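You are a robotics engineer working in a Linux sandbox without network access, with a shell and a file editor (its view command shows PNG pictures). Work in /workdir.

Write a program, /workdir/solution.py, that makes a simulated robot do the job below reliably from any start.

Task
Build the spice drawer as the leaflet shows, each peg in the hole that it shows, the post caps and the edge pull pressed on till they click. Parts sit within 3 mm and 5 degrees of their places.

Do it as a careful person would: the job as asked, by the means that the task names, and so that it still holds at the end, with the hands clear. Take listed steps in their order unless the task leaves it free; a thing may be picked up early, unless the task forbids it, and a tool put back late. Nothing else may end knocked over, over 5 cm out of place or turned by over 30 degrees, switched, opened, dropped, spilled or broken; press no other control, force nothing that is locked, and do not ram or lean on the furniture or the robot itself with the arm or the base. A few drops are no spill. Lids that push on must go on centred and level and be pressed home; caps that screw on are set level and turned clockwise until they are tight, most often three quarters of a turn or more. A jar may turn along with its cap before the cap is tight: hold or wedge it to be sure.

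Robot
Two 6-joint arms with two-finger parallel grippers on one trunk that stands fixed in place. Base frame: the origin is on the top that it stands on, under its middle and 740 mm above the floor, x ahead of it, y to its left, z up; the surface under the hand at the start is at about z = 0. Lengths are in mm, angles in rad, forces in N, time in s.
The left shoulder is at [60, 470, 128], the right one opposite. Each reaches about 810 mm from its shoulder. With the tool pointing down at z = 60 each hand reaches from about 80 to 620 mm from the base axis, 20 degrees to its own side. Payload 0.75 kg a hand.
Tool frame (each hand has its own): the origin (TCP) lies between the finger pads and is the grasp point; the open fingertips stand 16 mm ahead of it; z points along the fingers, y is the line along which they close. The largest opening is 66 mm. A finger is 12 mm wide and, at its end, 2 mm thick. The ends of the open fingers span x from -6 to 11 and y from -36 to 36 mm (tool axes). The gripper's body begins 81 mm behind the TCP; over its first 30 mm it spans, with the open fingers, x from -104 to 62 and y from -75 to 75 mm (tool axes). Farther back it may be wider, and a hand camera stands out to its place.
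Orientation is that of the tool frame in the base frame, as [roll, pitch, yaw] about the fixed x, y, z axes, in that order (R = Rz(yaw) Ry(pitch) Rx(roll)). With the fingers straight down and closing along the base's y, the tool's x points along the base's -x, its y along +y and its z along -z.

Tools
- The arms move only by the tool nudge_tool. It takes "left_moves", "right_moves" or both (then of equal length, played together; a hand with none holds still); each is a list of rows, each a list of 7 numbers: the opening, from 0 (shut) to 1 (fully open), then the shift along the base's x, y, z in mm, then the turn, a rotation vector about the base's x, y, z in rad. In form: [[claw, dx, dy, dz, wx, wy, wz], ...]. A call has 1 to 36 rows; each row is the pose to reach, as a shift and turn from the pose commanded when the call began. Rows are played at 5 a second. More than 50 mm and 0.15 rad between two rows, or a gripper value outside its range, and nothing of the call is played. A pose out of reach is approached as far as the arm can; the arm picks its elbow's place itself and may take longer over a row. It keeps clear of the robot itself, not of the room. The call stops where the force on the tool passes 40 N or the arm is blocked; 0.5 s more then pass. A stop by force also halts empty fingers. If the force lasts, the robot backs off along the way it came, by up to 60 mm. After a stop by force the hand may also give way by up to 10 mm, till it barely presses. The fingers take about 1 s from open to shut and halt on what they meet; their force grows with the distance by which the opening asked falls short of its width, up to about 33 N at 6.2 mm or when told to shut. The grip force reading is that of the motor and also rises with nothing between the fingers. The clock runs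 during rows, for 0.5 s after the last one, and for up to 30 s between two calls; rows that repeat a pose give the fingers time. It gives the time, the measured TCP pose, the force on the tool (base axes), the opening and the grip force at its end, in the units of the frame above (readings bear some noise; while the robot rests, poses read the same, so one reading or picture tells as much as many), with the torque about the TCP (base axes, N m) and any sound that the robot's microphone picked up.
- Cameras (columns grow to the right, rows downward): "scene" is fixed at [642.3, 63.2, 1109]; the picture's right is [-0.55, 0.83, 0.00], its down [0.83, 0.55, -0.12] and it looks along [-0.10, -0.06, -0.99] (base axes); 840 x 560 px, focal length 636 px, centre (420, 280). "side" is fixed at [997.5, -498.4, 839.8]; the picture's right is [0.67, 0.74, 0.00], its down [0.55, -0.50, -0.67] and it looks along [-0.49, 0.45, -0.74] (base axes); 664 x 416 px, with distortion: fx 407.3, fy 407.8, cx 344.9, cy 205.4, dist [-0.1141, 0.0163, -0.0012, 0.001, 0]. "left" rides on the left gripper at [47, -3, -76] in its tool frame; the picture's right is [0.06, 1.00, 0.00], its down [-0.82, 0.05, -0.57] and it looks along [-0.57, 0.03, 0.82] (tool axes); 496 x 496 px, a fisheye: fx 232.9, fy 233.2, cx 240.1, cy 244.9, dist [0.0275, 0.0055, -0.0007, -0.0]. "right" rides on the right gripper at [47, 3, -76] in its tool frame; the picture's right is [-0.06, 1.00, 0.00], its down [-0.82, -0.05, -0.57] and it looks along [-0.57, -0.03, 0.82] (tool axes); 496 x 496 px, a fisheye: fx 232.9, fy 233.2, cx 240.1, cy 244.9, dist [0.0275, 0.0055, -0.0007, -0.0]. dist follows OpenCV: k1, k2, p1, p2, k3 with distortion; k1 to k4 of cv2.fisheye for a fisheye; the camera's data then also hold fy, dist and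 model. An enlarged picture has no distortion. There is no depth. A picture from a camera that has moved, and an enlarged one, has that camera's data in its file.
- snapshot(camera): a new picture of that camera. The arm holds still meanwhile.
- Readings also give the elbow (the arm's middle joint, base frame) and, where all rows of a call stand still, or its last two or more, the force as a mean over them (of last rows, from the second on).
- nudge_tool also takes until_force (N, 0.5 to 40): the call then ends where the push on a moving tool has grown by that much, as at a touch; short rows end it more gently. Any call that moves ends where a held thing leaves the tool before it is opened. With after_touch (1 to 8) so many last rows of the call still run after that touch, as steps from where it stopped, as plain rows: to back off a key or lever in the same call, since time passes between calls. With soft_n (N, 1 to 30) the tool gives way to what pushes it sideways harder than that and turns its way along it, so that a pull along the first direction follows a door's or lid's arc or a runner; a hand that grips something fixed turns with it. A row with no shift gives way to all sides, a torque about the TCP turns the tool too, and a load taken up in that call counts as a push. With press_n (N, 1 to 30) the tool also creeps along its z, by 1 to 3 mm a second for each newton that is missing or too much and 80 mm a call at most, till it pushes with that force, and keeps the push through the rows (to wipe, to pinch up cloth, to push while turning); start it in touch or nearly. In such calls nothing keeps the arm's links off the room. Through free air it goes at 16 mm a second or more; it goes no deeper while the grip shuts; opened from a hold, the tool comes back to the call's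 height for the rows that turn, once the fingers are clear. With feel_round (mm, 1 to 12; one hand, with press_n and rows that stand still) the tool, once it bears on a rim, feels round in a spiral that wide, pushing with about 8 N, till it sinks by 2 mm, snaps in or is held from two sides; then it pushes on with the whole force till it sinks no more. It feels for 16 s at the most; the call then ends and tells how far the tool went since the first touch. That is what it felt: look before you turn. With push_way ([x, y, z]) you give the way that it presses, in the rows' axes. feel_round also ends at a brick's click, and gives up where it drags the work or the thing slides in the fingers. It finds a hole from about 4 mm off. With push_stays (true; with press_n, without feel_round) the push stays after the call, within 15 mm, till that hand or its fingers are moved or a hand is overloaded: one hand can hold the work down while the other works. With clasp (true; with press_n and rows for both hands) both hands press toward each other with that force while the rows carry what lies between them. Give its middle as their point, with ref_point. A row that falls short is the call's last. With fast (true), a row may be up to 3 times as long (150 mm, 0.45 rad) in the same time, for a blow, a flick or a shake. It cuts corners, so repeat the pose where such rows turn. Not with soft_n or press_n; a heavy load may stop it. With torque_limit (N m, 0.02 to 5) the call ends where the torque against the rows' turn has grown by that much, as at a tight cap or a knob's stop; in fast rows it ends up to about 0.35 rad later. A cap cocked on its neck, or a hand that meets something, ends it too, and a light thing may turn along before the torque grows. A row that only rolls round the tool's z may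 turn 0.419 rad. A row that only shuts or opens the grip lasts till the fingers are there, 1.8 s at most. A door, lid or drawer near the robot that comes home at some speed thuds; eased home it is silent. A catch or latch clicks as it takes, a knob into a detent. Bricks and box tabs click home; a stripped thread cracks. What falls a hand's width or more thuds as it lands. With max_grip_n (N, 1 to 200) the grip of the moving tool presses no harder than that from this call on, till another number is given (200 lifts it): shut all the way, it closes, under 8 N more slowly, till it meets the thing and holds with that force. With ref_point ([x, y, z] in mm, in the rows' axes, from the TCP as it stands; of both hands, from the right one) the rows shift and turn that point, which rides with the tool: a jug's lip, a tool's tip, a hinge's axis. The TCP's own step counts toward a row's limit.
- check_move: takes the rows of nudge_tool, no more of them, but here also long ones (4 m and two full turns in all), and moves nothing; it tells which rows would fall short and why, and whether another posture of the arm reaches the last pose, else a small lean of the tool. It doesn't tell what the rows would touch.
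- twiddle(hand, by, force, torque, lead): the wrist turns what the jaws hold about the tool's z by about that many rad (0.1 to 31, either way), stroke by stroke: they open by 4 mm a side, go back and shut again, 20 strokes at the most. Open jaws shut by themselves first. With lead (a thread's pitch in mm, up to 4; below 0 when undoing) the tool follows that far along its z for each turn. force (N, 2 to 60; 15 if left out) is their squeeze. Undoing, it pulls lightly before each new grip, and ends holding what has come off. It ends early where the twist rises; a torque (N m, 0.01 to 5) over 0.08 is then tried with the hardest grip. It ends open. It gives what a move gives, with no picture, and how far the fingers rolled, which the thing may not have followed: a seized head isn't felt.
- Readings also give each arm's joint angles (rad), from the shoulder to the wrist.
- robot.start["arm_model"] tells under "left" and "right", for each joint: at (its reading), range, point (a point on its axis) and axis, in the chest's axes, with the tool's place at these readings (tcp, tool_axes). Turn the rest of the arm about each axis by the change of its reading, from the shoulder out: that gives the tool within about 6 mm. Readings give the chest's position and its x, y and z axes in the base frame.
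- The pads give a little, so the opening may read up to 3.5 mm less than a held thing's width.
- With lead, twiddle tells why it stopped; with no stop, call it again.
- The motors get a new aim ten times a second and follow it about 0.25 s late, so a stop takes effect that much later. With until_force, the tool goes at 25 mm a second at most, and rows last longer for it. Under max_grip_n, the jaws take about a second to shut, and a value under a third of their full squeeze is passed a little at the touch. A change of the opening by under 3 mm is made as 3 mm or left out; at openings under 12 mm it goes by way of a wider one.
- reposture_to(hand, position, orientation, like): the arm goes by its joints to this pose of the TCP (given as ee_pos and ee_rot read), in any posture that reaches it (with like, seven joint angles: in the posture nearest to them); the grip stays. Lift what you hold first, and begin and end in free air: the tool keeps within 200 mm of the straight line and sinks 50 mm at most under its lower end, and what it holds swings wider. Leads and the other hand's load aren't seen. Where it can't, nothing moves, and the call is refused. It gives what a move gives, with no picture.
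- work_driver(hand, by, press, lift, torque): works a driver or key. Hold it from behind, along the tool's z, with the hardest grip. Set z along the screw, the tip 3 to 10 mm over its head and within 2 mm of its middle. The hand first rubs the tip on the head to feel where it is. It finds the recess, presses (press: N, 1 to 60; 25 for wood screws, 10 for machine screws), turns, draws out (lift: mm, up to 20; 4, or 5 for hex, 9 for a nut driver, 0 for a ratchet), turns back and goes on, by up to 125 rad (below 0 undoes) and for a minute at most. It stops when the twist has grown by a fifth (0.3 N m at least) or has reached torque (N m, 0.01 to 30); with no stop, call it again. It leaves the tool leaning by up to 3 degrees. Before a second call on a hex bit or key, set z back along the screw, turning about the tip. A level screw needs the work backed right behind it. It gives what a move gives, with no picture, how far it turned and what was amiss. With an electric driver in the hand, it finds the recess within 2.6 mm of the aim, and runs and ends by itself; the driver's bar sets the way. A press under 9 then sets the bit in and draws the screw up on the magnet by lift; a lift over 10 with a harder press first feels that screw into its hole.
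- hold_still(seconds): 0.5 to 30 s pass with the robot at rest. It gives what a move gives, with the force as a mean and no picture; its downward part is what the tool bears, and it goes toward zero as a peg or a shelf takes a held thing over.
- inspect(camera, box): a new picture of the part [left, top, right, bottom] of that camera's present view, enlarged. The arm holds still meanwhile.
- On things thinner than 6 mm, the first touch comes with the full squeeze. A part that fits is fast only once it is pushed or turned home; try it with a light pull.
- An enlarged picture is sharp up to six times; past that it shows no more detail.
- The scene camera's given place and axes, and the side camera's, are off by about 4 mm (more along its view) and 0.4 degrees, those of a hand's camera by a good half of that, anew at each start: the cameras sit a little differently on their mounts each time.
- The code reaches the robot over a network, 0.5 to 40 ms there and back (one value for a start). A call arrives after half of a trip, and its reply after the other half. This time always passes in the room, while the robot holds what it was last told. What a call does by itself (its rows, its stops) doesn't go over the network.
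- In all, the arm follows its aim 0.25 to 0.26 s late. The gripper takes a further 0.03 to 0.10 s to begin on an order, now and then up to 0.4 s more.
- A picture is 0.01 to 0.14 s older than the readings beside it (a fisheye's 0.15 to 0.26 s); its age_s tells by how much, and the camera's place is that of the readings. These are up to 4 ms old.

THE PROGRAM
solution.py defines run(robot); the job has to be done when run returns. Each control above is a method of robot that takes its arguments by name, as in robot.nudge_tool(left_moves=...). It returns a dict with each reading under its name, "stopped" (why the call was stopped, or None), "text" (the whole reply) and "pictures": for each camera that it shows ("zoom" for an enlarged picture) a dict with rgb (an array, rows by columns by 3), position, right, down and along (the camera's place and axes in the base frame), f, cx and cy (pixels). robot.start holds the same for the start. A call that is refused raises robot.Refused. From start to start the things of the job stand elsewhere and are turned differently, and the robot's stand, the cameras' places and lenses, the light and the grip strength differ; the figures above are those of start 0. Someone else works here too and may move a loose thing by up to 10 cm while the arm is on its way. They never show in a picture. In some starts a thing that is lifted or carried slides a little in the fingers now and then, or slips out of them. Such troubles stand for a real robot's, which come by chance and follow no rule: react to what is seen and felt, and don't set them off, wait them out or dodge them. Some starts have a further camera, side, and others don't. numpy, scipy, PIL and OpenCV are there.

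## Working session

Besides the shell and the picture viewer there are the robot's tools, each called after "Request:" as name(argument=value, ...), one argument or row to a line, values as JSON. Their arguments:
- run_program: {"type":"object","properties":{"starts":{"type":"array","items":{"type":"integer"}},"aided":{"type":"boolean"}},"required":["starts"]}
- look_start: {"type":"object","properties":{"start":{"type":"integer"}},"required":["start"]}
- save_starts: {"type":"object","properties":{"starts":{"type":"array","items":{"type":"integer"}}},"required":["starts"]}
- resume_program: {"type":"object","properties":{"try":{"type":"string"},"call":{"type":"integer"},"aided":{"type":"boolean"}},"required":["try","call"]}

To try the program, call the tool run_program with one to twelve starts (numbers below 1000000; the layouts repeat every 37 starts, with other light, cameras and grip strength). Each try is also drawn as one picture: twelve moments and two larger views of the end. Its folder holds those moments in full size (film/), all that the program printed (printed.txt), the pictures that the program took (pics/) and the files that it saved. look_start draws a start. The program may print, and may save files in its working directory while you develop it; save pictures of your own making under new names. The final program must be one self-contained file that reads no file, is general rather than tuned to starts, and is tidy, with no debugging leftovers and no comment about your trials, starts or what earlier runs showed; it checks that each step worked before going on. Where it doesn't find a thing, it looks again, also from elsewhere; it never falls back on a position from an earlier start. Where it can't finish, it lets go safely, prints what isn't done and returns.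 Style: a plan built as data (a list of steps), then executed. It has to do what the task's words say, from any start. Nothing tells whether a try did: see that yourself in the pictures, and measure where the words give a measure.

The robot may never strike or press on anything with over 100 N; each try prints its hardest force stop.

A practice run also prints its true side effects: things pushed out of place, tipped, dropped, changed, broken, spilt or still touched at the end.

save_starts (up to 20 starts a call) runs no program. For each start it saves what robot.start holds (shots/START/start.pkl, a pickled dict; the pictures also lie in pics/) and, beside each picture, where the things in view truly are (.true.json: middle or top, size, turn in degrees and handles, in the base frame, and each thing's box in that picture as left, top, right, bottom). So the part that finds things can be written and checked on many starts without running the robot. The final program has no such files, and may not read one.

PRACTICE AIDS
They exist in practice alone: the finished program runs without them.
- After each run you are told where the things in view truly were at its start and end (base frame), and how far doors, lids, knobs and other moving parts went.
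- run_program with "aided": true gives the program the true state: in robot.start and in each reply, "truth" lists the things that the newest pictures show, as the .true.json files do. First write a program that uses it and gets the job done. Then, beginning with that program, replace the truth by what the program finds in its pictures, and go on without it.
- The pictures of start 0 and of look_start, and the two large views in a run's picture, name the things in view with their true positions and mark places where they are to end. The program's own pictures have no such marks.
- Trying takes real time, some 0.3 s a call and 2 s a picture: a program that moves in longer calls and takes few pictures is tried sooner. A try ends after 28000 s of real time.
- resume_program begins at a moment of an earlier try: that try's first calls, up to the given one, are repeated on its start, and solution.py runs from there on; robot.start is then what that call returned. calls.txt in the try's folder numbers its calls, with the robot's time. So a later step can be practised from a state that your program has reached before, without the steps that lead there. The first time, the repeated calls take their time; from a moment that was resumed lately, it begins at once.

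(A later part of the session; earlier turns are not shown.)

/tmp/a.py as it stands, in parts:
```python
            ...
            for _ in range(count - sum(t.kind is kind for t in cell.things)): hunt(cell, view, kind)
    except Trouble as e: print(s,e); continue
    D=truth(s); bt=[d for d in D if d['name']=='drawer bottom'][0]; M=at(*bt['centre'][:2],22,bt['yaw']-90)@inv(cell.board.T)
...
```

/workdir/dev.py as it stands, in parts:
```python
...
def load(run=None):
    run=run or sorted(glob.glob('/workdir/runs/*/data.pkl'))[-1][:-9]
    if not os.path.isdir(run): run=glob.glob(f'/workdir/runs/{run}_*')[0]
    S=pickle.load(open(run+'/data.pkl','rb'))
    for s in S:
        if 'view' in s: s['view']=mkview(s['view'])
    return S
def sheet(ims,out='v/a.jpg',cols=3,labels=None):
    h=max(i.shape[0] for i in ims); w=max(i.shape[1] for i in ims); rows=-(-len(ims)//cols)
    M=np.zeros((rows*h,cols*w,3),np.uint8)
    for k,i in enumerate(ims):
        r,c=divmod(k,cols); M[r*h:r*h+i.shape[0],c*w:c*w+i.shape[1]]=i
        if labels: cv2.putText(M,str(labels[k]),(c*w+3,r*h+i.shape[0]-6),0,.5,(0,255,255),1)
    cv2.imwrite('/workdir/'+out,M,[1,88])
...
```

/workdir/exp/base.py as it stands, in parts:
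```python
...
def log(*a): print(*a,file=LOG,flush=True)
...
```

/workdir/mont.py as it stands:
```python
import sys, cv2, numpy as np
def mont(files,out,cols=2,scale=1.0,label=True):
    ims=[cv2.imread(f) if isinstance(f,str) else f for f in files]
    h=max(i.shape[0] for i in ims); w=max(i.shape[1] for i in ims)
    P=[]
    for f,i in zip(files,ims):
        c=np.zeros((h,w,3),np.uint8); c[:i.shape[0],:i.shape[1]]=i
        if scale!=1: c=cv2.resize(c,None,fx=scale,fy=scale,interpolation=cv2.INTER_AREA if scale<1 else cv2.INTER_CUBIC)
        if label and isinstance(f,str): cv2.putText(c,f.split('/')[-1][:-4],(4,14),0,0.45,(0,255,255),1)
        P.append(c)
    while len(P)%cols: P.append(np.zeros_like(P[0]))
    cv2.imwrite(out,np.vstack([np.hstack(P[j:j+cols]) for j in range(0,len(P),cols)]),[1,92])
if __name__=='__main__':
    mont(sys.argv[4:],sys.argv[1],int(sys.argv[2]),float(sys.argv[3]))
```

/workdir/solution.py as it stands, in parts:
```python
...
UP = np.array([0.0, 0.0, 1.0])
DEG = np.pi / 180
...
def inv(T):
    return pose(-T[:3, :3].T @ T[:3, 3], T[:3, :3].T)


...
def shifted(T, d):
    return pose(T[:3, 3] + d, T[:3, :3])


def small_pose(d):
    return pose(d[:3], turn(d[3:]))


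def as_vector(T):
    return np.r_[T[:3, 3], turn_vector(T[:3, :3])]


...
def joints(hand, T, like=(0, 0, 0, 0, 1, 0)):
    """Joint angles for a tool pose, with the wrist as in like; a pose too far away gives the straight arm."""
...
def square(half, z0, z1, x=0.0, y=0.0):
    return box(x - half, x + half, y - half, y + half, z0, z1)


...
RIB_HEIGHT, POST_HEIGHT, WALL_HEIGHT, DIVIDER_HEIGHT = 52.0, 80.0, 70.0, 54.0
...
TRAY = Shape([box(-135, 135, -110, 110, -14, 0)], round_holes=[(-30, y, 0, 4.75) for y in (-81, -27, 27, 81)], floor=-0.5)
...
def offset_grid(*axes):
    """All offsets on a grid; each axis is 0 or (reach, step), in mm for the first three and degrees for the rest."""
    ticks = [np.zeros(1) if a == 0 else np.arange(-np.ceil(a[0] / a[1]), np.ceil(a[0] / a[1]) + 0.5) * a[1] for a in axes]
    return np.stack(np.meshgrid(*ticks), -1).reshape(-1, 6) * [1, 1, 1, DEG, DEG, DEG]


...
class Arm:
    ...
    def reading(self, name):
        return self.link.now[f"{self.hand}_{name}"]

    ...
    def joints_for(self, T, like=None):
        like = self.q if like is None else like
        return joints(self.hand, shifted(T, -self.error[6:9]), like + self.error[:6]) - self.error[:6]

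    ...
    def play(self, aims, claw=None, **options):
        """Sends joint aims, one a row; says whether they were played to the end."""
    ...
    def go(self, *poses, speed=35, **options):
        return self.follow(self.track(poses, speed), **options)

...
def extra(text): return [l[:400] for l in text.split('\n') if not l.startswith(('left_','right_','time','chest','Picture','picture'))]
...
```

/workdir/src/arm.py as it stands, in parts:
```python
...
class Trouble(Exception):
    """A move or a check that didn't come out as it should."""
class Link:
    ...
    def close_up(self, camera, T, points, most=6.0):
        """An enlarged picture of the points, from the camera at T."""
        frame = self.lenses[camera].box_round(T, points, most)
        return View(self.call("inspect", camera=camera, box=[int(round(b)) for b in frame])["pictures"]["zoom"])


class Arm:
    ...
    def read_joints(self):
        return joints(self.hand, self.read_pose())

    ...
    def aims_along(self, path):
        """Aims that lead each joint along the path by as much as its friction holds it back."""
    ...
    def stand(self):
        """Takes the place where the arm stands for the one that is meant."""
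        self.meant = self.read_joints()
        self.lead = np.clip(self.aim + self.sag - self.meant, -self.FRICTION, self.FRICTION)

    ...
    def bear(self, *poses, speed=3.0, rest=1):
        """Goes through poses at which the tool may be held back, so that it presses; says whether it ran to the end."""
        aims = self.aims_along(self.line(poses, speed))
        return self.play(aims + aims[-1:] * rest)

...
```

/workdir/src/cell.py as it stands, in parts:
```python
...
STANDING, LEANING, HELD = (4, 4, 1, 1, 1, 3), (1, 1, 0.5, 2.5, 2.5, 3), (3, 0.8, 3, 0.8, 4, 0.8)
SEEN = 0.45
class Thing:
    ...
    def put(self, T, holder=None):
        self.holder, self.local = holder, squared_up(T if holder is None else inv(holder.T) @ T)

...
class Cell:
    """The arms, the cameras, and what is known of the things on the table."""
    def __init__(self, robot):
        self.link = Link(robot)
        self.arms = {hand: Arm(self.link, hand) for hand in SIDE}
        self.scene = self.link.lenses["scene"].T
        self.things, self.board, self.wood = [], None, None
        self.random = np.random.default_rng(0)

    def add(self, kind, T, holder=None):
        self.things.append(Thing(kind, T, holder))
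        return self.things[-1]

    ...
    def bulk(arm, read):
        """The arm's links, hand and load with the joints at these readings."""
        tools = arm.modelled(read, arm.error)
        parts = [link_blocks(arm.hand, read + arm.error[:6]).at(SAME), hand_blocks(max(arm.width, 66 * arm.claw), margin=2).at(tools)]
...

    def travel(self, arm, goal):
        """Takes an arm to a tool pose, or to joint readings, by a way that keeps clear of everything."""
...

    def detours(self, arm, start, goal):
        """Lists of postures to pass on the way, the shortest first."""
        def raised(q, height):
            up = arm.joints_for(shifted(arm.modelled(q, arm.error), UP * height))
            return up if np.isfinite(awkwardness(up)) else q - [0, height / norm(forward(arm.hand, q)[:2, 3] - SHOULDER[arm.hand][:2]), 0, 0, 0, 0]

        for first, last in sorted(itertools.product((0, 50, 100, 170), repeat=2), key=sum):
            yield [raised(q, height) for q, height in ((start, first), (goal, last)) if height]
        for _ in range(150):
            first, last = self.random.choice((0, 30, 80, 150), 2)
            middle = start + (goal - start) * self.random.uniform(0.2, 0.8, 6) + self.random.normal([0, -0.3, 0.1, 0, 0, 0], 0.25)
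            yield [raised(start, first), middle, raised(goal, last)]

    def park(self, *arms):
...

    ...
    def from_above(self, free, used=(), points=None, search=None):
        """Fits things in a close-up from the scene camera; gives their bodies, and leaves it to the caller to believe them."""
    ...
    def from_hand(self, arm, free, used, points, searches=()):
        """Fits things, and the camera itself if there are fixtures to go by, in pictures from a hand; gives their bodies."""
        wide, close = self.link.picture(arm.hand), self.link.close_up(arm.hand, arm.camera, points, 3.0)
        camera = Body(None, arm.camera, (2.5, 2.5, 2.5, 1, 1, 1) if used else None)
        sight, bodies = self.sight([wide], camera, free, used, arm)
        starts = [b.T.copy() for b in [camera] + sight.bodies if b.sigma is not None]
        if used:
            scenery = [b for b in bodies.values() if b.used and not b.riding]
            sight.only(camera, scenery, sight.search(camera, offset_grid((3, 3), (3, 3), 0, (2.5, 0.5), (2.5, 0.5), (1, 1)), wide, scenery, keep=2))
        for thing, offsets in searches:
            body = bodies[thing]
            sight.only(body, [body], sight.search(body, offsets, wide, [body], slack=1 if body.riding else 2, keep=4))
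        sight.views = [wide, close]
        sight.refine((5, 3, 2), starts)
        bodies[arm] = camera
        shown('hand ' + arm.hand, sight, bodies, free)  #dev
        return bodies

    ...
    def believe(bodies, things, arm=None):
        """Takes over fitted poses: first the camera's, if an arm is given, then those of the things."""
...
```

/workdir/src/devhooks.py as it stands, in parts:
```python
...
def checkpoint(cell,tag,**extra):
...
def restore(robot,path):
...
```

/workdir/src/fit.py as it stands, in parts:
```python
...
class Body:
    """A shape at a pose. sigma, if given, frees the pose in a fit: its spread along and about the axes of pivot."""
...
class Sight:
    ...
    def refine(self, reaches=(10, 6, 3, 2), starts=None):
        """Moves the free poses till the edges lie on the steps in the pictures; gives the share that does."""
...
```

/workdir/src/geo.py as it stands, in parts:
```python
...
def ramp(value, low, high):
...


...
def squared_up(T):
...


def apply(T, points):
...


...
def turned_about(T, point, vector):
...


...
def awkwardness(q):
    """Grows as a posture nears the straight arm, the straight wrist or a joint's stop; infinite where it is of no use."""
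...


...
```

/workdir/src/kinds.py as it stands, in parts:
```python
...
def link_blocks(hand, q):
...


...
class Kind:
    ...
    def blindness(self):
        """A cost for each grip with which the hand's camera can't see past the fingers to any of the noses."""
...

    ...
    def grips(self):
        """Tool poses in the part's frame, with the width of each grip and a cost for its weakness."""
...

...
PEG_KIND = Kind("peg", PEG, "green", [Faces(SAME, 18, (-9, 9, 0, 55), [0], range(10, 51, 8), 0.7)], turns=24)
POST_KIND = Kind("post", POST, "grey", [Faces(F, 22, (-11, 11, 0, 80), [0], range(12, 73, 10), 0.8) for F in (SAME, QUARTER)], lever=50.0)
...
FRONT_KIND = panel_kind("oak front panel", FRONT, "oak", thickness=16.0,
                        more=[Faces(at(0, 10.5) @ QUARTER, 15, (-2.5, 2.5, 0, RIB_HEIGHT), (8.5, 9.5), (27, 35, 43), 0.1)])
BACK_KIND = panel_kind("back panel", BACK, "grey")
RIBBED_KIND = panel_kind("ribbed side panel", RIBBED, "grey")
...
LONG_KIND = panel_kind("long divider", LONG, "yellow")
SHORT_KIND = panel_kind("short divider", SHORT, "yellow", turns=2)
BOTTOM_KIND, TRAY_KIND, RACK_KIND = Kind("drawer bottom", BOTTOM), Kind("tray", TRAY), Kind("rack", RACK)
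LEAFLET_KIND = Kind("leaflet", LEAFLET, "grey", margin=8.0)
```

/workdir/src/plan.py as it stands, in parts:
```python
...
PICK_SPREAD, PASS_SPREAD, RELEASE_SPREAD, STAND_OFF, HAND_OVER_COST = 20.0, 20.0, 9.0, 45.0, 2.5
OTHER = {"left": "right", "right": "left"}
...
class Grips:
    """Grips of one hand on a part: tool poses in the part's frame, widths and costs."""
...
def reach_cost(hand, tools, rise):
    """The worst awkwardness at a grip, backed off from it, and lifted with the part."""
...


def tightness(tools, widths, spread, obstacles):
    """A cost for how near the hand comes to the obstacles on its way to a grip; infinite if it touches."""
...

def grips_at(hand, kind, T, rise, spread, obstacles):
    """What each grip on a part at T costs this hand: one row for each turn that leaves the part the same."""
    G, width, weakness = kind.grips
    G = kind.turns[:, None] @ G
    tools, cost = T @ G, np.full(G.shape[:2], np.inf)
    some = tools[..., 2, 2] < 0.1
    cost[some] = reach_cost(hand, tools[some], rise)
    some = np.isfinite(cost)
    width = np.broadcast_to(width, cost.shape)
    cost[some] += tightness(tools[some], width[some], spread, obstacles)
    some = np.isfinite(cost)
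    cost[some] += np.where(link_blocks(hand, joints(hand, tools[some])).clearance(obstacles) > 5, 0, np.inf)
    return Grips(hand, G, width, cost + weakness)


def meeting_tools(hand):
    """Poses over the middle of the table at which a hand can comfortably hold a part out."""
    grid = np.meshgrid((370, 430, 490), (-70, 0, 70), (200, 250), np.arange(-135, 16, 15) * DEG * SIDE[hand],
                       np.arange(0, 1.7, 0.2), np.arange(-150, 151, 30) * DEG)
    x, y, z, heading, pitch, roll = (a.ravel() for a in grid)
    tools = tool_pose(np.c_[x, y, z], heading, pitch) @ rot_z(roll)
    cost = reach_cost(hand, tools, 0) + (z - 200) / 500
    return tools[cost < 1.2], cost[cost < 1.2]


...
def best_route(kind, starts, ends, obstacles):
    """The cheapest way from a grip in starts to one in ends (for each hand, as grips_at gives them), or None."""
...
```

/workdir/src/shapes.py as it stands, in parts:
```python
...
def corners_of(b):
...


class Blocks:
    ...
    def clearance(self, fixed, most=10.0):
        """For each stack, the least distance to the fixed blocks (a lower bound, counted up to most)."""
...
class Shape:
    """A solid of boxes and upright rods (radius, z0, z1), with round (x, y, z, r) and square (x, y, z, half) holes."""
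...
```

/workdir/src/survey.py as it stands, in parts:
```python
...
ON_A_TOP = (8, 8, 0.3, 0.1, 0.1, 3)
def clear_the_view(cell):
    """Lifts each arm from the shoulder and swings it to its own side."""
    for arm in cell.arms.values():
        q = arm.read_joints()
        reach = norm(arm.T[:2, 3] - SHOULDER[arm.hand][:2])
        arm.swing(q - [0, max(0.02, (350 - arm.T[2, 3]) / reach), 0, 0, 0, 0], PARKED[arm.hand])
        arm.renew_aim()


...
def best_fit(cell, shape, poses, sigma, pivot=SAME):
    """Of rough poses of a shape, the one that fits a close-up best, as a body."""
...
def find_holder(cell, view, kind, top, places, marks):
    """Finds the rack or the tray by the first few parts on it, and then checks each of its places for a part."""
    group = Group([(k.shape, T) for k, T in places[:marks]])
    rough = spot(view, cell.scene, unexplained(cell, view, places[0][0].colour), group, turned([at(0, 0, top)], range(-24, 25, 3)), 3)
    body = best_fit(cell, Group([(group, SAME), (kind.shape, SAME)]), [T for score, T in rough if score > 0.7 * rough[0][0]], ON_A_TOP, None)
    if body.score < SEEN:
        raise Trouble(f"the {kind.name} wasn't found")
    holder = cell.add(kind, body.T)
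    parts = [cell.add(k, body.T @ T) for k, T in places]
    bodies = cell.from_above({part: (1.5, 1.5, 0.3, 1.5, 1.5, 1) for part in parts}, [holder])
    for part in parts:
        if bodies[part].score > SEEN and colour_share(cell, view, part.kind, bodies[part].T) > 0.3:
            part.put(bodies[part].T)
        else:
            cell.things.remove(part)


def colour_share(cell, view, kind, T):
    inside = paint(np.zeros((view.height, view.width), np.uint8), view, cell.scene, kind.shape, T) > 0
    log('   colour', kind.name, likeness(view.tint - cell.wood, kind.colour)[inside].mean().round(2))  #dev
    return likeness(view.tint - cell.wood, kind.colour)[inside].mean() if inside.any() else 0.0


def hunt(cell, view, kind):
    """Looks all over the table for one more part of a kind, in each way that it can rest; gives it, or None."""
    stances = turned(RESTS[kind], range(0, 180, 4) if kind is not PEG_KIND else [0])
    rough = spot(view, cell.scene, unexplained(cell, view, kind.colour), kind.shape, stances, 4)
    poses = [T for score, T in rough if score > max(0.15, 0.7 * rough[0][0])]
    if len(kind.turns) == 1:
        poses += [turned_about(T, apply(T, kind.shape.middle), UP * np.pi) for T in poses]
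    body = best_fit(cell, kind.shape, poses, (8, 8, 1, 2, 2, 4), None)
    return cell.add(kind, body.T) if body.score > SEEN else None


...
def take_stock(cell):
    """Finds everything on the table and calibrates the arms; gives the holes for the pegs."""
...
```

```bash
cd /workdir && ./py /tmp/a.py 4 8 20 23 29 35 >/dev/null; grep -v colour /tmp/log.txt | cut -c1-420 | sed -n '/===== 29/,/===== 35/p'; grep -B30 "===== 8" /tmp/log.txt | cut -c1-200| tail -32; python3 - <<'E'
import json,glob
for s in (4,8,20,23,35,36,13,14):
  for t in json.load(open(glob.glob(f'shots/{s}/pics/*scene.true.json')[0]))['things']:
    if t['name'][0]=='o': print(s,t)
E
grep -E "fit .*(-0\.[0-9]|-1\.[0-9]| 0\.[0-9]) " /tmp/log.txt | awk '{print $1,$3}' | tr '\n' ' '
```

```text
===== 29
  #59 fit 0.87/517 [323.5  24.8   0.4  -0.4 -30.9  -3. ]
  #60 fit 0.53/536 [319.8  23.3   0.1  -0.8 -30.9  -4. ]
  #61 fit 0.69/1734 [ 540.3 -324.5    8.8    0.    -0.1   -0.3]
  #62 above rack 0.70/674 back 0.92/247 [-0.1  0.3 -0.  -0.   0.3 -0. ] ribbed 0.88/238 [-0.   0.1 -0.   0.2  0.4 -0.1] plain 0.92/193 [ 0.5  0.1 -0.  -0.3  0.  -0. ] long 0.70/201 [-0.3  0.5  0.  -0.1 -0.1 -0. ] short 0.80/109 [ 0.6  0.6 -0.  -0.4  0.3  0. ] short 0.85/99 [-0.2  0.5  0.  -0.5 -0.1 -0.1] oak 0.81/246 [ 0.1 -0.4 -0.   0.3 -0.5 -0.2]
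  #63 fit 0.77/681 [528.5 284.8  19.2   0.2  -0.1  -0. ]
  #64 fit 0.12/372 [ 139.5 -565.5   19.    -0.     0.     1.9]
  #65 fit 0.49/576 [528.2 230.8  19.    0.   -0.    0.1]
  #66 above tray 0.85/312 cap 0.87/75 [-1.  -0.1  0.  -0.7 -0.2  0.1] cap 0.89/76 [-0.8  0.1  0.  -0.7 -0.4 -0.1] cap 0.88/75 [-0.6  0.2  0.  -0.8 -0.3 -0. ] cap 0.86/73 [-0.3  0.4  0.  -0.8 -0.   0.1] post 0.94/121 [-0.7  0.3  0.   0.4 -0.4  0. ] post 0.90/120 [-0.4  0.4  0.   0.5 -0.4  0.1] post 0.90/120 [-0.3  0.4  0.   0.5 -0.4  0.1] post 0.87/122 [-0.   0.4  0.   0.4 -0.5  0.1] edge 0.82/176 [ 0.3  2.6  0.1 -0.1
  #67 fit 0.66/95 [216.  395.9  11.9   1.    0.1   0. ]
  #68 fit 0.65/98 [701.1 290.8  12.    1.9  -0.4  -0. ]
  #69 fit 0.65/98 [701.1 290.8  12.    1.9  -0.4  -0. ]
===== 35
  #1 fit 0.52/508 [307.4   6.1   0.3   0.6 -29.7   1.3]
  #2 fit 0.67/558 [310.1   0.2   0.1   0.3 -31.1   2.3]
  #3 fit 0.76/1936 [ 529.5 -338.9    8.8    0.    -0.1    0.2]
  #4 above rack 0.70/778 back 0.88/305 [-0.1 -0.4 -0.  -0.2  0.2 -0.1] ribbed 0.85/304 [-0.2 -0.6 -0.  -0.5  0.3 -0.1] plain 0.95/216 [ 0.   0.5 -0.   0.5 -0.2 -0. ] long 0.87/241 [ 0.1  0.  -0.   0.1
   colour back panel 0.73
   colour ribbed side panel 0.72
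   colour plain side panel 0.65
   colour long divider 0.85
   colour short divider 0.85
   colour short divider 0.84
  #5 fit 0.80/713 [512.1 271.5  19.1   0.   -0.    0.3]
  #6 fit 0.42/702 [511.8 325.9  19.   -0.   -0.    0.1]
  #7 fit 0.50/592 [512.2 217.7  19.   -0.   -0.    0.4]
  #8 above tray 0.92/329 cap 0.85/72 [-0.4  0.4  0.  -0.5 -0.3  0. ] cap 0.88/72 [-0.3  0.3  0.  -0.5 -0.4  0. ] cap 0.88/73 [-0.2  0.3  0.  -0.5 -0.4  0. ] cap 0.90/73 [-0.2  0.3  0.  -0.5 -0.4  0. ]
   colour cap 0.47
   colour cap 0.53
   colour cap 0.57
   colour cap 0.59
   colour post 0.7
   colour post 0.71
   colour post 0.71
   colour post 0.67
   colour edge pull 0.82
   colour peg 0.66
   colour peg 0.64
  #9 fit 0.86/388 [ 292.7 -328.3   -0.1   -4.1   -0.3  160.9]
  #10 fit 0.74/459 [ 292.6 -328.3   -0.2    0.2   -2.9  -19.1]
  #11 fit 0.66/132 [550.5 433.1  11.9   0.6   0.3  -0. ]
  #12 fit 0.66/124 [673.4 178.3  11.9   0.2   0.3  -0. ]
  #13 fit 0.66/124 [673.4 178.3  11.9   0.2   0.3  -0. ]
===== 8
4 {'name': 'oak front panel', 'centre': [289.0, -324.0, 41.0], 'size': [245.0, 21.0, 70.0], 'yaw': 161.0, 'tilt': 3, 'foot_top_z': [0.0, 82.0], 'box': [170, 144, 216, 284]}
8 {'name': 'oak front panel', 'centre': [307.0, -447.0, 41.0], 'size': [245.0, 21.0, 70.0], 'yaw': -137.0, 'tilt': 4, 'foot_top_z': [0.0, 83.0], 'box': [168, 46, 255, 180]}
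20 {'name': 'oak front panel', 'centre': [211.0, -445.0, 35.0], 'size': [245.0, 21.0, 70.0], 'yaw': 112.0, 'tilt': 0, 'foot_top_z': [0.0, 70.0], 'box': [86, 77, 243, 159]}
23 {'name': 'oak front panel', 'centre': [250.0, -367.0, 35.0], 'size': [245.0, 21.0, 70.0], 'yaw': -58.0, 'tilt': 0, 'foot_top_z': [0.0, 70.0], 'box': [153, 150, 259, 245]}
35 {'name': 'oak front panel', 'centre': [284.0, -280.0, 41.0], 'size': [245.0, 21.0, 70.0], 'yaw': 30.0, 'tilt': 3, 'foot_top_z': [0.0, 81.0], 'box': [127, 184, 238, 274]}
36 {'name': 'oak front panel', 'centre': [291.0, -389.0, 40.0], 'size': [245.0, 21.0, 70.0], 'yaw': -127.0, 'tilt': 4, 'foot_top_z': [0.0, 81.0], 'box': [342, 3, 373, 137]}
13 {'name': 'oak front panel', 'centre': [287.0, -327.0, 41.0], 'size': [245.0, 21.0, 70.0], 'yaw': 166.0, 'tilt': 3, 'foot_top_z': [0.0, 82.0], 'box': [182, 231, 245, 346]}
14 {'name': 'oak front panel', 'centre': [286.0, -335.0, 41.0], 'size': [245.0, 21.0, 70.0], 'yaw': 14.0, 'tilt': 3, 'foot_top_z': [0.0, 82.0], 'box': [178, 223, 274, 305]}
#1 0.52/508 #2 0.67/558 #3 0.76/1936 #9 0.86/388 #10 0.74/459 #11 0.66/132 #12 0.66/124 #13 0.66/124 #14 0.70/363 #15 0.35/392 #16 0.75/2055 #17 0.51/2040 #18 0.54/2053 #20 0.77/725 #23 0.68/534 #24 0.71/505 #25 0.64/141 #26 0.59/111 #27 0.59/111 #28 0.90/371 #29 0.48/344 #30 0.70/2166 #31 0.40/2150 #32 0.37/2184 #36 0.77/632 #38 0.68/721 #40 0.64/145 #41 0.62/137 #42 0.62/137 #43 0.75/598 #44 0.24/621 #45 0.74/1981 #50 0.83/504 #51 0.53/503 #53 0.79/569 #54 0.48/567 #56 0.67/103 #57 0.64/116 #58 0.64/116 #59 0.87/517 #60 0.53/536 #61 0.69/1734 #63 0.77/681 #67 0.66/95 #68 0.65/98 #69 0.65/98 #70 0.69/497 #71 0.45/548 #72 0.79/1839 #73 0.50/1825 #75 0.79/674 #79 0.88/506 #80 0.55/427 #81 0.49/422 #82 0.83/504 #83 0.54/420 #84 0.49/424 #85 0.62/108 #86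 0.69/104 #87 0.62/108 
```

```bash
cd /workdir && grep -A14 "#66" /tmp/log.txt | cut -c400-900; grep -A14 "#66" /tmp/log.txt | grep colour | tr '\n' ' '; grep "#2[34] \|#5[34] \|#3[89] \|#79" /tmp/log.txt; cat > /tmp/b.py <<'E'
from dev import *
sheet([cv2.imread('/tmp/seen/%03d.jpg'%int(i)) for i in sys.argv[2:]],cols=int(sys.argv[1]),labels=sys.argv[2:])
E
./py /tmp/b.py 2 66 9 23 53
```

```text
 [ 0.3  2.6  0.1 -0.1  1.1 -0.3] peg 0.01/95 [ 0.1  0.1 -0.  -0.   0.1  0. ] peg 0.61/85 [-0.6 -0.9 -0.   0.8 -0.  -0. ] peg 0.61/86 [-0.4 -0.6 -0.   0.4  0.1  0. ] peg 0.10/98 [ 0.2  0.9  0.  -1.   0.2  0. ]














   colour cap 0.3    colour cap 0.32    colour cap 0.27    colour cap 0.23    colour post 0.76    colour post 0.75    colour post 0.78    colour post 0.71    colour edge pull 0.74    colour peg 0.55    colour peg 0.52   #23 fit 0.68/534 [ 298.2 -441.6   -0.1    0.4   -1.2   42.9]
  #24 fit 0.71/505 [ 297.6 -442.2   -0.1    1.     0.3 -137.1]
  #38 fit 0.68/721 [ 215.7 -446.6   -0.9   -0.7    0.8  -68.3]
  #39 fit 0.31/797 [ 231.8 -440.7    7.6   77.3  -52.7  -51.9]
  #53 fit 0.79/569 [ 245.4 -369.7   -0.7   -0.8   -0.2  -57.9]
  #54 fit 0.48/567 [ 234.5 -351.6   -0.1   -0.3    0.7  -58.4]
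  #79 fit 0.88/506 [ 283.6 -280.3   -0.1   -0.5   -1.3   30. ]
```

View /workdir/v/a.jpg

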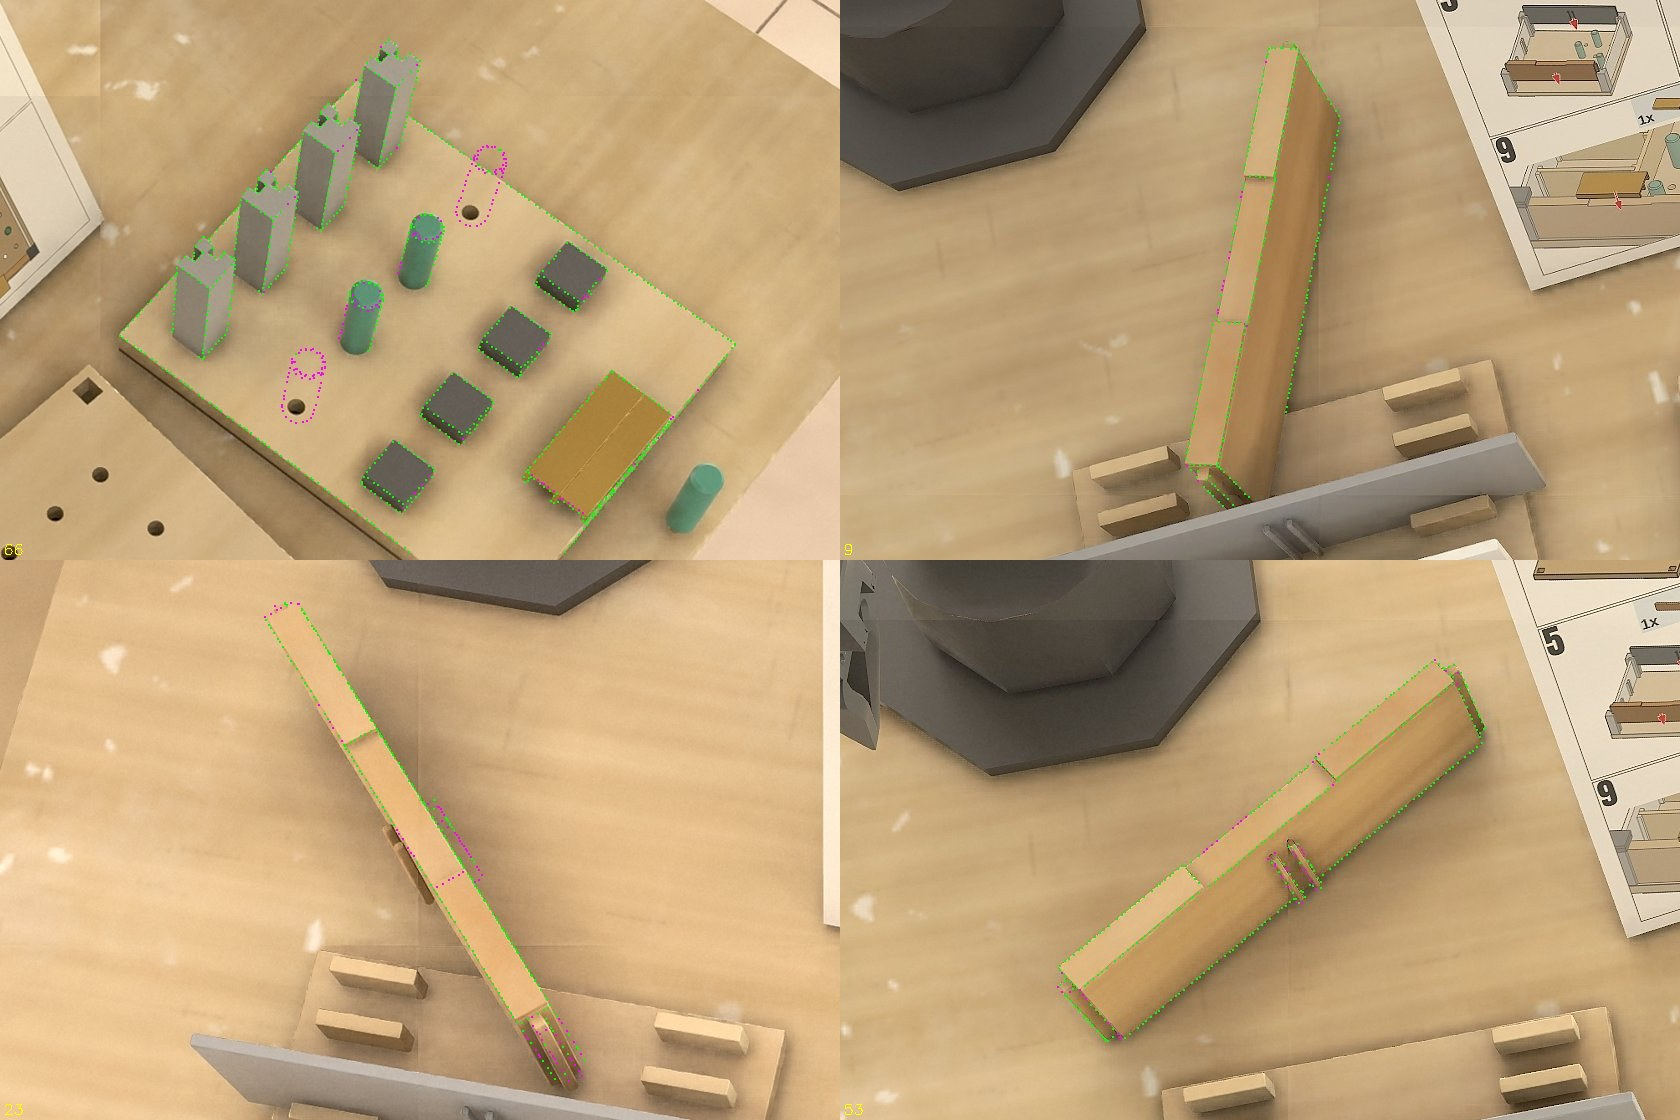

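```bash
cd /workdir && python3 - <<'E'
s=open('/workdir/src/survey.py').read()
a=s.index('def colour_share'); b=s.index('def hunt')
s=s[:a]+'''def face_right_way(cell, part):
    """Turns a ribbed panel about in the mind if its ribs show on the other side."""
    ribs = Shape([b for b in part.kind.shape.boxes if b[1, 2] == RIB_HEIGHT])
    middle = apply(part.T, part.kind.shape.middle * (1, 0, 1))
    ways = [part.T, turned_about(part.T, middle, np.pi * max(part.T[:3, 1:3].T, key=lambda axis: abs(axis[2])))]
    view, evidence = cell.link.close_up("scene", cell.scene, np.vstack([apply(T, ribs.corners) for T in ways])), []
    for T in ways:
        part.put(T)
        sight, _ = cell.sight([view], Body(None, cell.scene), {})
        sight.bodies.append(Body(ribs, T, (0.5, 0.5, 0.5, 0.1, 0.1, 0.1)))
        sight.refine((5, 3))
        evidence.append((sight.bodies[-1].score - 0.3) * sight.bodies[-1].count)
    log('  ribs', part.kind.name, np.array(evidence))  #dev
    part.put(ways[int(np.argmax(evidence))])


'''+s[b:]
s=s.replace("if bodies[part].score > SEEN and colour_share(cell, view, part.kind, bodies[part].T) > 0.3:","if bodies[part].score > SEEN:")
s=s.replace('''    if len(kind.turns) == 1:
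        poses += [turned_about(T, apply(T, kind.shape.middle), UP * np.pi) for T in poses]
    body = best_fit(cell, kind.shape, poses, (8, 8, 1, 2, 2, 4), None)
''','''    body = best_fit(cell, kind.shape, poses, (8, 8, np.ptp(kind.shape.corners) / 50, 3, 3, 4), None)
''')
s=s.replace('''    for arm in cell.arms.values():
        calibrate''','''    for part in cell.things:
        if part.kind in (FRONT_KIND, BACK_KIND, RIBBED_KIND, LONG_KIND):
            face_right_way(cell, part)
    for arm in cell.arms.values():
        calibrate''')
open('/workdir/src/survey.py','w').write(s)
s=open('/tmp/a.py').read()
s=s.replace("    except Trouble","""        for part in cell.things:
            if part.kind in (FRONT_KIND, BACK_KIND, RIBBED_KIND, LONG_KIND): face_right_way(cell, part)
    except Trouble""")
open('/tmp/survey.py','w').write(s)
E
./py /tmp/survey.py 2>&1 | sed 's/np.float64//g'; grep "ribs" /tmp/log.txt | sed 's/ribs//;s/panel//' | paste - - - - | tr -s ' '
```

```text
0 24 True [((1.3), 'short divider'), ((1.4), 'plain side panel'), ((4.1), 'oak front panel')] [ 378.4 -340.2    9.1    0.1    0.5  -90.1] 8.5s
1 24 True [((1.5), 'peg'), ((1.5), 'post'), ((3.7), 'oak front panel')] [ 260.6 -359.2    5.    72.5   63.5   64.8] 10.6s
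3 24 True [((1.2), 'peg'), ((1.2), 'short divider'), ((7.4), 'oak front panel')] [ 255.7 -314.8   -0.1   72.1   61.    64.8] 9.0s
4 24 True [((1.9), 'plain side panel'), ((1.9), 'short divider'), ((9.9), 'oak front panel')] [ 291.8 -328.6   -1.8   -4.    -0.4  160.8] 8.9s
8 24 True [((1.8), 'plain side panel'), ((1.8), 'short divider'), ((11.6), 'oak front panel')] [ 297.9 -441.9   -0.7    0.4   -1.1   42.9] 9.0s
13 24 True [((4.2), 'peg'), ((4.4), 'short divider'), ((10.5), 'oak front panel')] [ 300.4 -341.9   -2.6   -4.8    0.3  166.9] 10.2s
20 24 True [((3.9), 'short divider'), ((4.0), 'peg'), ((8.1), 'oak front panel')] [ 213.8 -448.    -5.2    0.4    0.8  111.9] 11.1s
21 24 True [((1.9), 'post'), ((2.0), 'short divider'), ((4.4), 'oak front panel')] [ 321.8 -384.4    9.1   -0.     0.7  -90. ] 8.4s
23 24 True [((2.1), 'plain side panel'), ((2.5), 'short divider'), ((6.5), 'oak front panel')] [ 243.5 -370.3   -4.6   -0.7   -0.2  -57.9] 10.2s
29 24 True [((4.3), 'short divider'), ((4.7), 'plain side panel'), ((5.6), 'short divider')] [ 390.7 -323.8    8.4    0.5   -0.3   89.6] 7.3s
35 24 True [((1.3), 'back panel'), ((1.4), 'ribbed side panel'), ((8.4), 'oak front panel')] [ 283.4 -280.9   -1.1   -0.8   -1.4   30. ] 10.4s
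36 24 True [((0.9), 'plain side panel'), ((1.0), 'peg'), ((9.3), 'oak front panel')] [ 297.2 -398.2   -2.7    3.5   -3.1 -126.9] 9.5s
 back [15.5 -0.2]	 ribbed side [28.3 1.8]	 long divider [46.8 -8.2]	 oak front [3.6 3.6]
 back [20.9 -0. ]	 ribbed side [ 5.2 -0. ]	 long divider [ 6.9 -14.2]	 oak front [16. -3.]
 back [10.2 -0. ]	 ribbed side [28.4 3. ]	 long divider [ 9.6 -14.2]	 oak front [44.9 14.3]
 back [12.2 -0. ]	 ribbed side [ 9.2 -0. ]	 long divider [ 10.9 -13. ]	 oak front [ -0. -29.]
 back [20.8 -0. ]	 ribbed side [32.3 0.8]	 long divider [10.4 -4.9]	 oak front [54.9 5.9]
 back [3.8 2.9]	 ribbed side [27.1 -3.6]	 long divider [16. 6.2]	 oak front [ 1.4 -8.9]
 back [ 3.6 -0. ]	 ribbed side [8.2 4.3]	 long divider [21.4 -8.8]	 oak front [ -0. -54.]
 back [16.9 -0. ]	 ribbed side [32.9 8.5]	 long divider [ 50.3 -11.2]	 oak front [-0. 3.]
 back [50.8 -0. ]	 ribbed side [36. -0.]	 long divider [ 11.5 -13.7]	 oak front [-0. 21.]
 back [16.3 -0. ]	 ribbed side [43.3 2.3]	 long divider [20.3 1.1]	 oak front [-0. -3.6]
 back [16.8 -0. ]	 ribbed side [11. 4.2]	 long divider [16.8 -9.6]	 oak front [ 24.2 -11.2]
 back [20.7 -3. ]	 ribbed side [9.3 2.9]	 long divider [31.8 1.7]	 oak front [-1.5 33.6]
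```

```bash
cd /workdir && python3 - <<'E'
s=open('/workdir/src/survey.py').read()
a=s.index('def face_right_way'); b=s.index('def hunt')
s=s[:a]+'''def turn_about_if_wrong(cell, part, views, camera, arm=None):
    """Turns a ribbed panel end for end in the mind if the pictures clearly show its ribs so; says whether they did."""
    ribs = Shape([b for b in part.kind.shape.boxes if b[1, 2] == RIB_HEIGHT])
    middle = apply(part.T, part.kind.shape.middle * (1, 0, 1))
    ways, evidence = [part.T, turned_about(part.T, middle, np.pi * max(part.T[:3, 1:3].T, key=lambda axis: abs(axis[2])))], []
    for T in ways:
        part.put(T)
        sight, _ = cell.sight(views, Body(None, camera), {}, arm=arm)
        sight.bodies.append(Body(ribs, T, (0.5, 0.5, 0.5, 0.1, 0.1, 0.1)))
        sight.refine((5, 3))
        evidence.append((sight.bodies[-1].score - 0.3) * sight.bodies[-1].count)
    log('  ribs', part.kind.name, np.array(evidence))  #dev
    wrong = evidence[1] > evidence[0] + 10
    part.put(ways[int(wrong)])
    return wrong


'''+s[b:]
s=s.replace('''    body = best_fit(cell, kind.shape, poses, (8, 8, np.ptp(kind.shape.corners) / 50, 3, 3, 4), None)
    return cell.add(kind, body.T) if body.score > SEEN else None
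''','''    body = best_fit(cell, kind.shape, poses, (8, 8, 1, 3, 3, 4), None)
    if body.score < SEEN:
        return None
    ray = apply(body.T, kind.shape.middle) - cell.scene[:3, 3]
    part = cell.add(kind, shifted(body.T, -ray / ray[2] * apply(body.T, kind.shape.corners)[:, 2].min()))
    if kind in RIBBED_KINDS:
        turn_about_if_wrong(cell, part, [cell.link.close_up("scene", cell.scene, [apply(part.T, kind.shape.middle)], 5.0)], cell.scene)
    return part
''')
s=s.replace('''    for part in cell.things:
        if part.kind in (FRONT_KIND, BACK_KIND, RIBBED_KIND, LONG_KIND):
            face_right_way(cell, part)
''','')
open('/workdir/src/survey.py','w').write(s)
s=open('/workdir/src/kinds.py').read()
s=s.replace("BOTTOM_KIND, TRAY","RIBBED_KINDS = (FRONT_KIND, BACK_KIND, RIBBED_KIND, LONG_KIND)\nBOTTOM_KIND, TRAY")
open('/workdir/src/kinds.py','w').write(s)
s=open('/workdir/src/plan.py').read()
a=s.index('def grips_at'); b=s.index('def meeting_tools')
s=s[:a]+'''def access_cost(hand, tools, width, rise, spread, obstacles):
    """What it costs a hand to work at each of the tool poses."""
    cost, width = np.full(tools.shape[:-2], np.inf), np.broadcast_to(width, tools.shape[:-2])
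    some = tools[..., 2, 2] < 0.1
    cost[some] = reach_cost(hand, tools[some], rise)
    some = np.isfinite(cost)
    cost[some] += tightness(tools[some], width[some], spread, obstacles)
    some = np.isfinite(cost)
    cost[some] += 2 / np.maximum(ramp(link_blocks(hand, joints(hand, tools[some])).clearance(obstacles, 20.0), 4, 20), 1e-9) - 2
    return np.where(cost < 50, cost, np.inf)


def grips_at(hand, kind, T, rise, spread, obstacles, extra=0.0):
    """All of a hand's grips on a part at T: one row for each turn that leaves the part the same."""
    G, width, weakness = kind.grips
    G = kind.turns[:, None] @ G
    return Grips(hand, G, np.broadcast_to(width, G.shape[:2]), access_cost(hand, T @ G, width, rise, spread, obstacles) + weakness + extra)


'''+s[b:]
open('/workdir/src/plan.py','w').write(s)
s=open('/workdir/src/cell.py').read()
s=s.replace("        bodies[arm] = camera\n","        bodies[arm], self.last_views = camera, sight.views\n").replace("self.things, self.board, self.wood = [], None, None","self.things, self.board, self.wood, self.last_views = [], None, None, []")
s=s.replace('''    def detours(self''','''    def travel_near(self, arm, poses):
        """Travels to the first of the tool poses that is within reach and well clear, or else to the clearest."""
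        arm.bias = SAME
        read = arm.joints_for(np.array(poses))
        room = self.bulk(arm, read).clearance(self.obstacles(), 15.0)
        self.travel(arm, read[np.argmax(room - 100 * np.isinf(awkwardness(read + arm.error[:6])))])

    def detours(self''')
open('/workdir/src/cell.py','w').write(s)
E
cat > src/carry.py <<'E'


# ---------------------------------------------------------------- picking up, passing and carrying

LIFT = 32.0
NEARBY = offset_grid((6, 1), (6, 1), (4, 2), 0, 0, (2, 2))
SLID = offset_grid((5, 1), (1, 1), (5, 1), 0, (7.5, 1.5), 0)


def fixtures(cell):
    return [t for t in cell.things if t.kind in (BOTTOM_KIND, TRAY_KIND, RACK_KIND)]


def around(point, size):
    return np.asarray(point) + corners_of(square(size, -size, size))


def arrive(arm, T, start, tolerance):
    """Comes slowly from start to a tool pose, and once more with its miss made up if that is too large."""
    aim = T
    for _ in range(3):
        arm.go(shifted(start, aim[:3, 3] - T[:3, 3]), speed=12)
        arm.go(aim, speed=5)
        miss = arm.T[:3, 3] - T[:3, 3]
        if (np.abs(miss @ T[:3, :3]) < tolerance).all():
            return
        aim = shifted(aim, -0.5 * miss)


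def close_on(arm, part, grip):
    """Shuts the fingers on a part, whose faces then lie flat on the pads."""
    arm.grip(0, rows=2)
    log('  closed', arm.hand[0], arm.width, 'off', vec(inv(arm.T) @ part.T @ grip.G), 'F', arm.reading('grasp_force'))  #dev
    if not -4 < arm.width - grip.width < 2.5:
        arm.grip(grip.width + PICK_SPREAD)
        arm.stand()
        arm.go(arm.T @ at(0, 0, -STAND_OFF), speed=8)
        raise Trouble(f"the fingers didn't close on the {part.kind.name}")
    arm.stand()
    part.put(arm.T @ small_pose(as_vector(inv(arm.T) @ part.T @ grip.G) * (1, 0, 1, 0, 1, 0)) @ inv(grip.G), arm)
    arm.load, part.width = part, grip.width


def check_hold(arm):
    if arm.width < arm.load.width - 4:
        raise Trouble(f"the {arm.load.kind.name} slipped out of the fingers")


def pick_up(cell, part, grip):
    arm = cell.arms[grip.hand]
    arm.grip(grip.width + PICK_SPREAD)
    near = part.T @ grip.G @ at(0, 0, -STAND_OFF)
    cell.travel_near(arm, [near @ at(0, 0, -40), shifted(near, 40 * UP), shifted(near @ at(0, 0, -15), 15 * UP), near])
    for look in range(2):
        bodies = cell.from_hand(arm, {part: (4, 4, 2, 2, 2, 2)}, fixtures(cell), around((part.T @ grip.G)[:3, 3], 35), [(part, NEARBY)] if look == 0 else ())
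        if bodies[part].score < SEEN:
            raise Trouble(f"the {part.kind.name} isn't where it was")
        cell.believe(bodies, [part], arm)
        if look == 0:
            if part.kind in RIBBED_KINDS and turn_about_if_wrong(cell, part, cell.last_views, arm.camera, arm):
                raise Trouble(f"the {part.kind.name} stands the other way round")
            arm.go(part.T @ grip.G @ at(0, 0, -STAND_OFF), speed=12)
    arrive(arm, part.T @ grip.G, part.T @ grip.G @ at(0, 0, -20), (2.0, 2.5, 2.0))
    close_on(arm, part, grip)
    arm.go(shifted(arm.T, UP * LIFT), speed=6)
    check_hold(arm)


def look_at_load(cell, arm, used=(), free=None, points=None, search=SLID):
    """Measures how the part lies in the fingers, along with the used and the free things around it."""
    part = arm.load
    check_hold(arm)
    free = {part: HELD, **(free or {})}
    bodies = cell.from_hand(arm, free, used, around(arm.T[:3, 3], 30) if points is None else points, [(part, search)])
    if bodies[part].score < SEEN:
        raise Trouble(f"the {part.kind.name} can't be made out in the fingers")
    cell.believe(bodies, [t for t in free if bodies[t].score > SEEN], arm)


def pass_over(cell, part, meeting, grip):
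    giver, taker = part.holder, cell.arms[grip.hand]
    cell.travel(giver, meeting @ inv(part.local))
    look_at_load(cell, giver)
    taker.grip(grip.width + PASS_SPREAD)
    near = part.T @ grip.G @ at(0, 0, -STAND_OFF)
    cell.travel_near(taker, [near @ at(0, 0, -35), near @ at(0, 0, -15), near])
    for back in (STAND_OFF, 25):
        bodies = cell.from_hand(taker, {part: (5, 5, 5, 2, 2, 2)}, (), around((part.T @ grip.G)[:3, 3], 35),
                                [(part, offset_grid((8, 1), (8, 1), (8, 1), 0, 0, 0))] if back == STAND_OFF else ())
        check_hold(giver)
        if bodies[part].score < SEEN:
            raise Trouble(f"the {part.kind.name} can't be made out for the hand-over")
        taker.bias = squared_up(part.T @ inv(bodies[part].T) @ taker.bias)
        if back == STAND_OFF:
            taker.go(part.T @ grip.G @ at(0, 0, -STAND_OFF + 8), speed=12)
    arrive(taker, part.T @ grip.G, part.T @ grip.G @ at(0, 0, -20), (1.5, 2.5, 1.5))
    width = part.width
    close_on(taker, part, grip)
    giver.grip(width + PASS_SPREAD, rows=2)
    giver.load = None
    giver.stand()
    giver.go(giver.T @ at(0, 0, -STAND_OFF - 15), speed=10)
    check_hold(taker)
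    cell.park(giver)


def fetch(cell, step):
    """Picks up a part for the step and gets it into the hand that can fit it; gives that arm."""
    goal, spare = shifted(cell.board.T @ step.place, UP * step.drop), [t for t in cell.things if t.kind is step.kind and not t.fitted]
    ends = {hand: grips_at(hand, step.kind, goal, step.entry + 14 - step.drop, RELEASE_SPREAD, cell.obstacles(), step.kind.blindness()) for hand in SIDE}
    routes = []
    for part in spare:
        obstacles = cell.obstacles(part)
        route = best_route(step.kind, {hand: grips_at(hand, step.kind, part.T, LIFT, PICK_SPREAD, obstacles) for hand in SIDE}, ends, obstacles)
        if route:
            routes.append((route, part))
            if route.cost < 1:
                break
    if not routes:
        raise Trouble(f"no way to get a {step.kind.name} to its place")
    route, part = min(routes, key=lambda r: r[0].cost)
    log(' route %.1f' % route.cost, part.T[:3, 3], [(g.hand[0], g.G[:3, 3], 'h%.0f p%.2f r%d' % (np.arctan2(g.G[1, 2], g.G[0, 2]) / DEG, np.arccos(-g.G[2, 2]), g.G[2, 0] > 0)) for g in route.grips])  #dev
    cell.park(cell.arms[OTHER[route.grips[0].hand]])
    pick_up(cell, part, route.grips[0])
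    for meeting, grip in zip(route.meetings, route.grips[1:]):
        pass_over(cell, part, meeting, grip)
    return part.holder
E
cat > src/work.py <<'E'


# ---------------------------------------------------------------- fitting the parts

@dataclass
class Step:
    """One part to fit: its place on the drawer bottom, the height over it at which it first touches, and how it goes in."""
    number: int
    kind: Kind
    place: np.ndarray
    entry: float
    how: object
    drop: float = 0.0


class Fitting:
    """An arm with a part, over the place where the part belongs."""

    def __init__(self, cell, arm, step):
        self.cell, self.arm, self.step, self.part = cell, arm, step, arm.load
        places = step.place @ step.kind.turns
        tools = shifted(cell.board.T @ places, UP * step.drop) @ inv(self.part.local)
        cost = access_cost(arm.hand, tools, self.part.width, step.entry + 14 - step.drop, RELEASE_SPREAD, cell.obstacles())
        self.place = places[np.argmin(np.minimum(cost, 50 + np.minimum(reach_cost(arm.hand, tools, 0), 50)))]
        cell.travel_near(arm, [self.tool(step.entry + extra) for extra in (45, 32, 20, 14)])

    @property
    def goal(self):
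        return self.cell.board.T @ self.place

    def tool(self, height, shift=(0, 0)):
        """The tool pose that puts the part so high over its place."""
        return self.goal @ at(*shift, height) @ inv(self.part.local)

    def where(self, point=(0, 0, 0)):
        """How far a point of the part is from where it belongs, in the axes of its place."""
        return apply(inv(self.goal) @ self.part.T, point) - point

    def look(self, nose, free=None, search=SLID):
        points = np.vstack([around(apply(self.part.T, nose), 22), around(apply(self.goal, np.add(nose, UP * self.step.entry)), 22)])
        look_at_load(self.cell, self.arm, [self.cell.board], free, points, search)
        log('  look', self.where(nose), 'tilt', vec(inv(self.goal) @ self.part.T)[3:])  #dev

    def let_go(self):
        arm, part = self.arm, self.part
        part.put(self.goal, self.cell.board)
        arm.stand()
        arm.aim = arm.aim
        arm.play(arm.aims_along([arm.meant] * 2))
        arm.grip(part.width + RELEASE_SPREAD, rows=2)
        arm.load, part.fitted = None, True
        arm.stand()
        arm.go(arm.T @ at(0, 0, -STAND_OFF), speed=7)


def state(job, tag, nose=(0, 0, 0)):  #dev
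    log('  ', tag, job.where(nose), 'F', np.array(job.arm.reading('wrist_force')), 'lag', ((job.arm.meant - job.arm.read_joints()) * 1e3).round())  #dev


def push_in(job):
    """Pegs and posts: lowers the pin into its hole, rubbing about till it finds it."""
    arm, entry = job.arm, job.step.entry
    nose = (0, 0, -entry)
    arm.go(job.tool(entry + 16), speed=8)
    job.look(nose)
    arm.go(job.tool(entry + 9), speed=4)
    state(job, 'over', nose)
    arm.go(job.tool(entry + 3), speed=2)
    state(job, 'near', nose)
    arm.bear(job.tool(entry - 7), speed=2)
    state(job, 'down', nose)
    for size in (3, 5, 7, 9, 12):
        if job.where(nose)[2] < entry - 3.5:
            break
        turns = np.arange(0, 2 * np.pi + 0.1, np.pi / 8)
        arm.bear(*[job.tool(entry - 7, size * np.array([np.cos(a), np.sin(a)])) for a in turns], job.tool(entry - 7), speed=3)
        state(job, 'rub %d' % size, nose)
    arm.bear(job.tool(-6), speed=3)
    state(job, 'home', nose)
    job.look(nose)
    if job.where(nose)[2] > 2:
        raise Trouble("didn't go in")
    job.let_go()


def plan(holes):
    corners = [(-108, 128, 180), (-108, -128, -90), (108, 128, 90), (108, -128, 0)]
    return ([Step(2, PEG_KIND, at(x, y), 12, push_in) for x, y in holes]
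            + [Step(3, POST_KIND, at(x, y, 0, degrees), 14, push_in) for x, y, degrees in corners])
E
cat > exp/run.py <<'E'

def run(robot):
    try:
        if RESUME: cell,extra=restore(robot,RESUME); holes,first=extra['holes'],extra['next']
        else:
            cell=Cell(robot); holes=take_stock(cell); first=0; checkpoint(cell,'00',holes=holes,next=0)
        for i,step in list(enumerate(plan(holes)))[first:LAST]:
            log('STEP',i,step.kind.name,step.place[:2,3])
            arm=fetch(cell,step); 
            step.how(Fitting(cell,arm,step)); cell.park(arm)
            b=cell.from_above({cell.board:ON_A_TOP}); cell.believe(b,[cell.board])
            checkpoint(cell,'%02d'%(i+1),holes=holes,next=i+1)
    except Exception: log(traceback.format_exc())
E
cat > bd.sh <<'E'
#!/bin/bash
# dev build: bd.sh RUNFILE [RESUME_PKL] [LAST]
cd /workdir; { cat src/{geo,cam,shapes,fit,find,kinds,plan,arm,cell,survey,carry,work,devhooks}.py; echo "RESUME='$2'; LAST=${3:-99}"; cat exp/$1.py; } > solution.py; python3 -m py_compile solution.py
E
chmod +x bd.sh; ./bd.sh run; cat last
```

```text
#!/bin/bash
ls -d /workdir/runs/*/ | tail -${1:-1}
```

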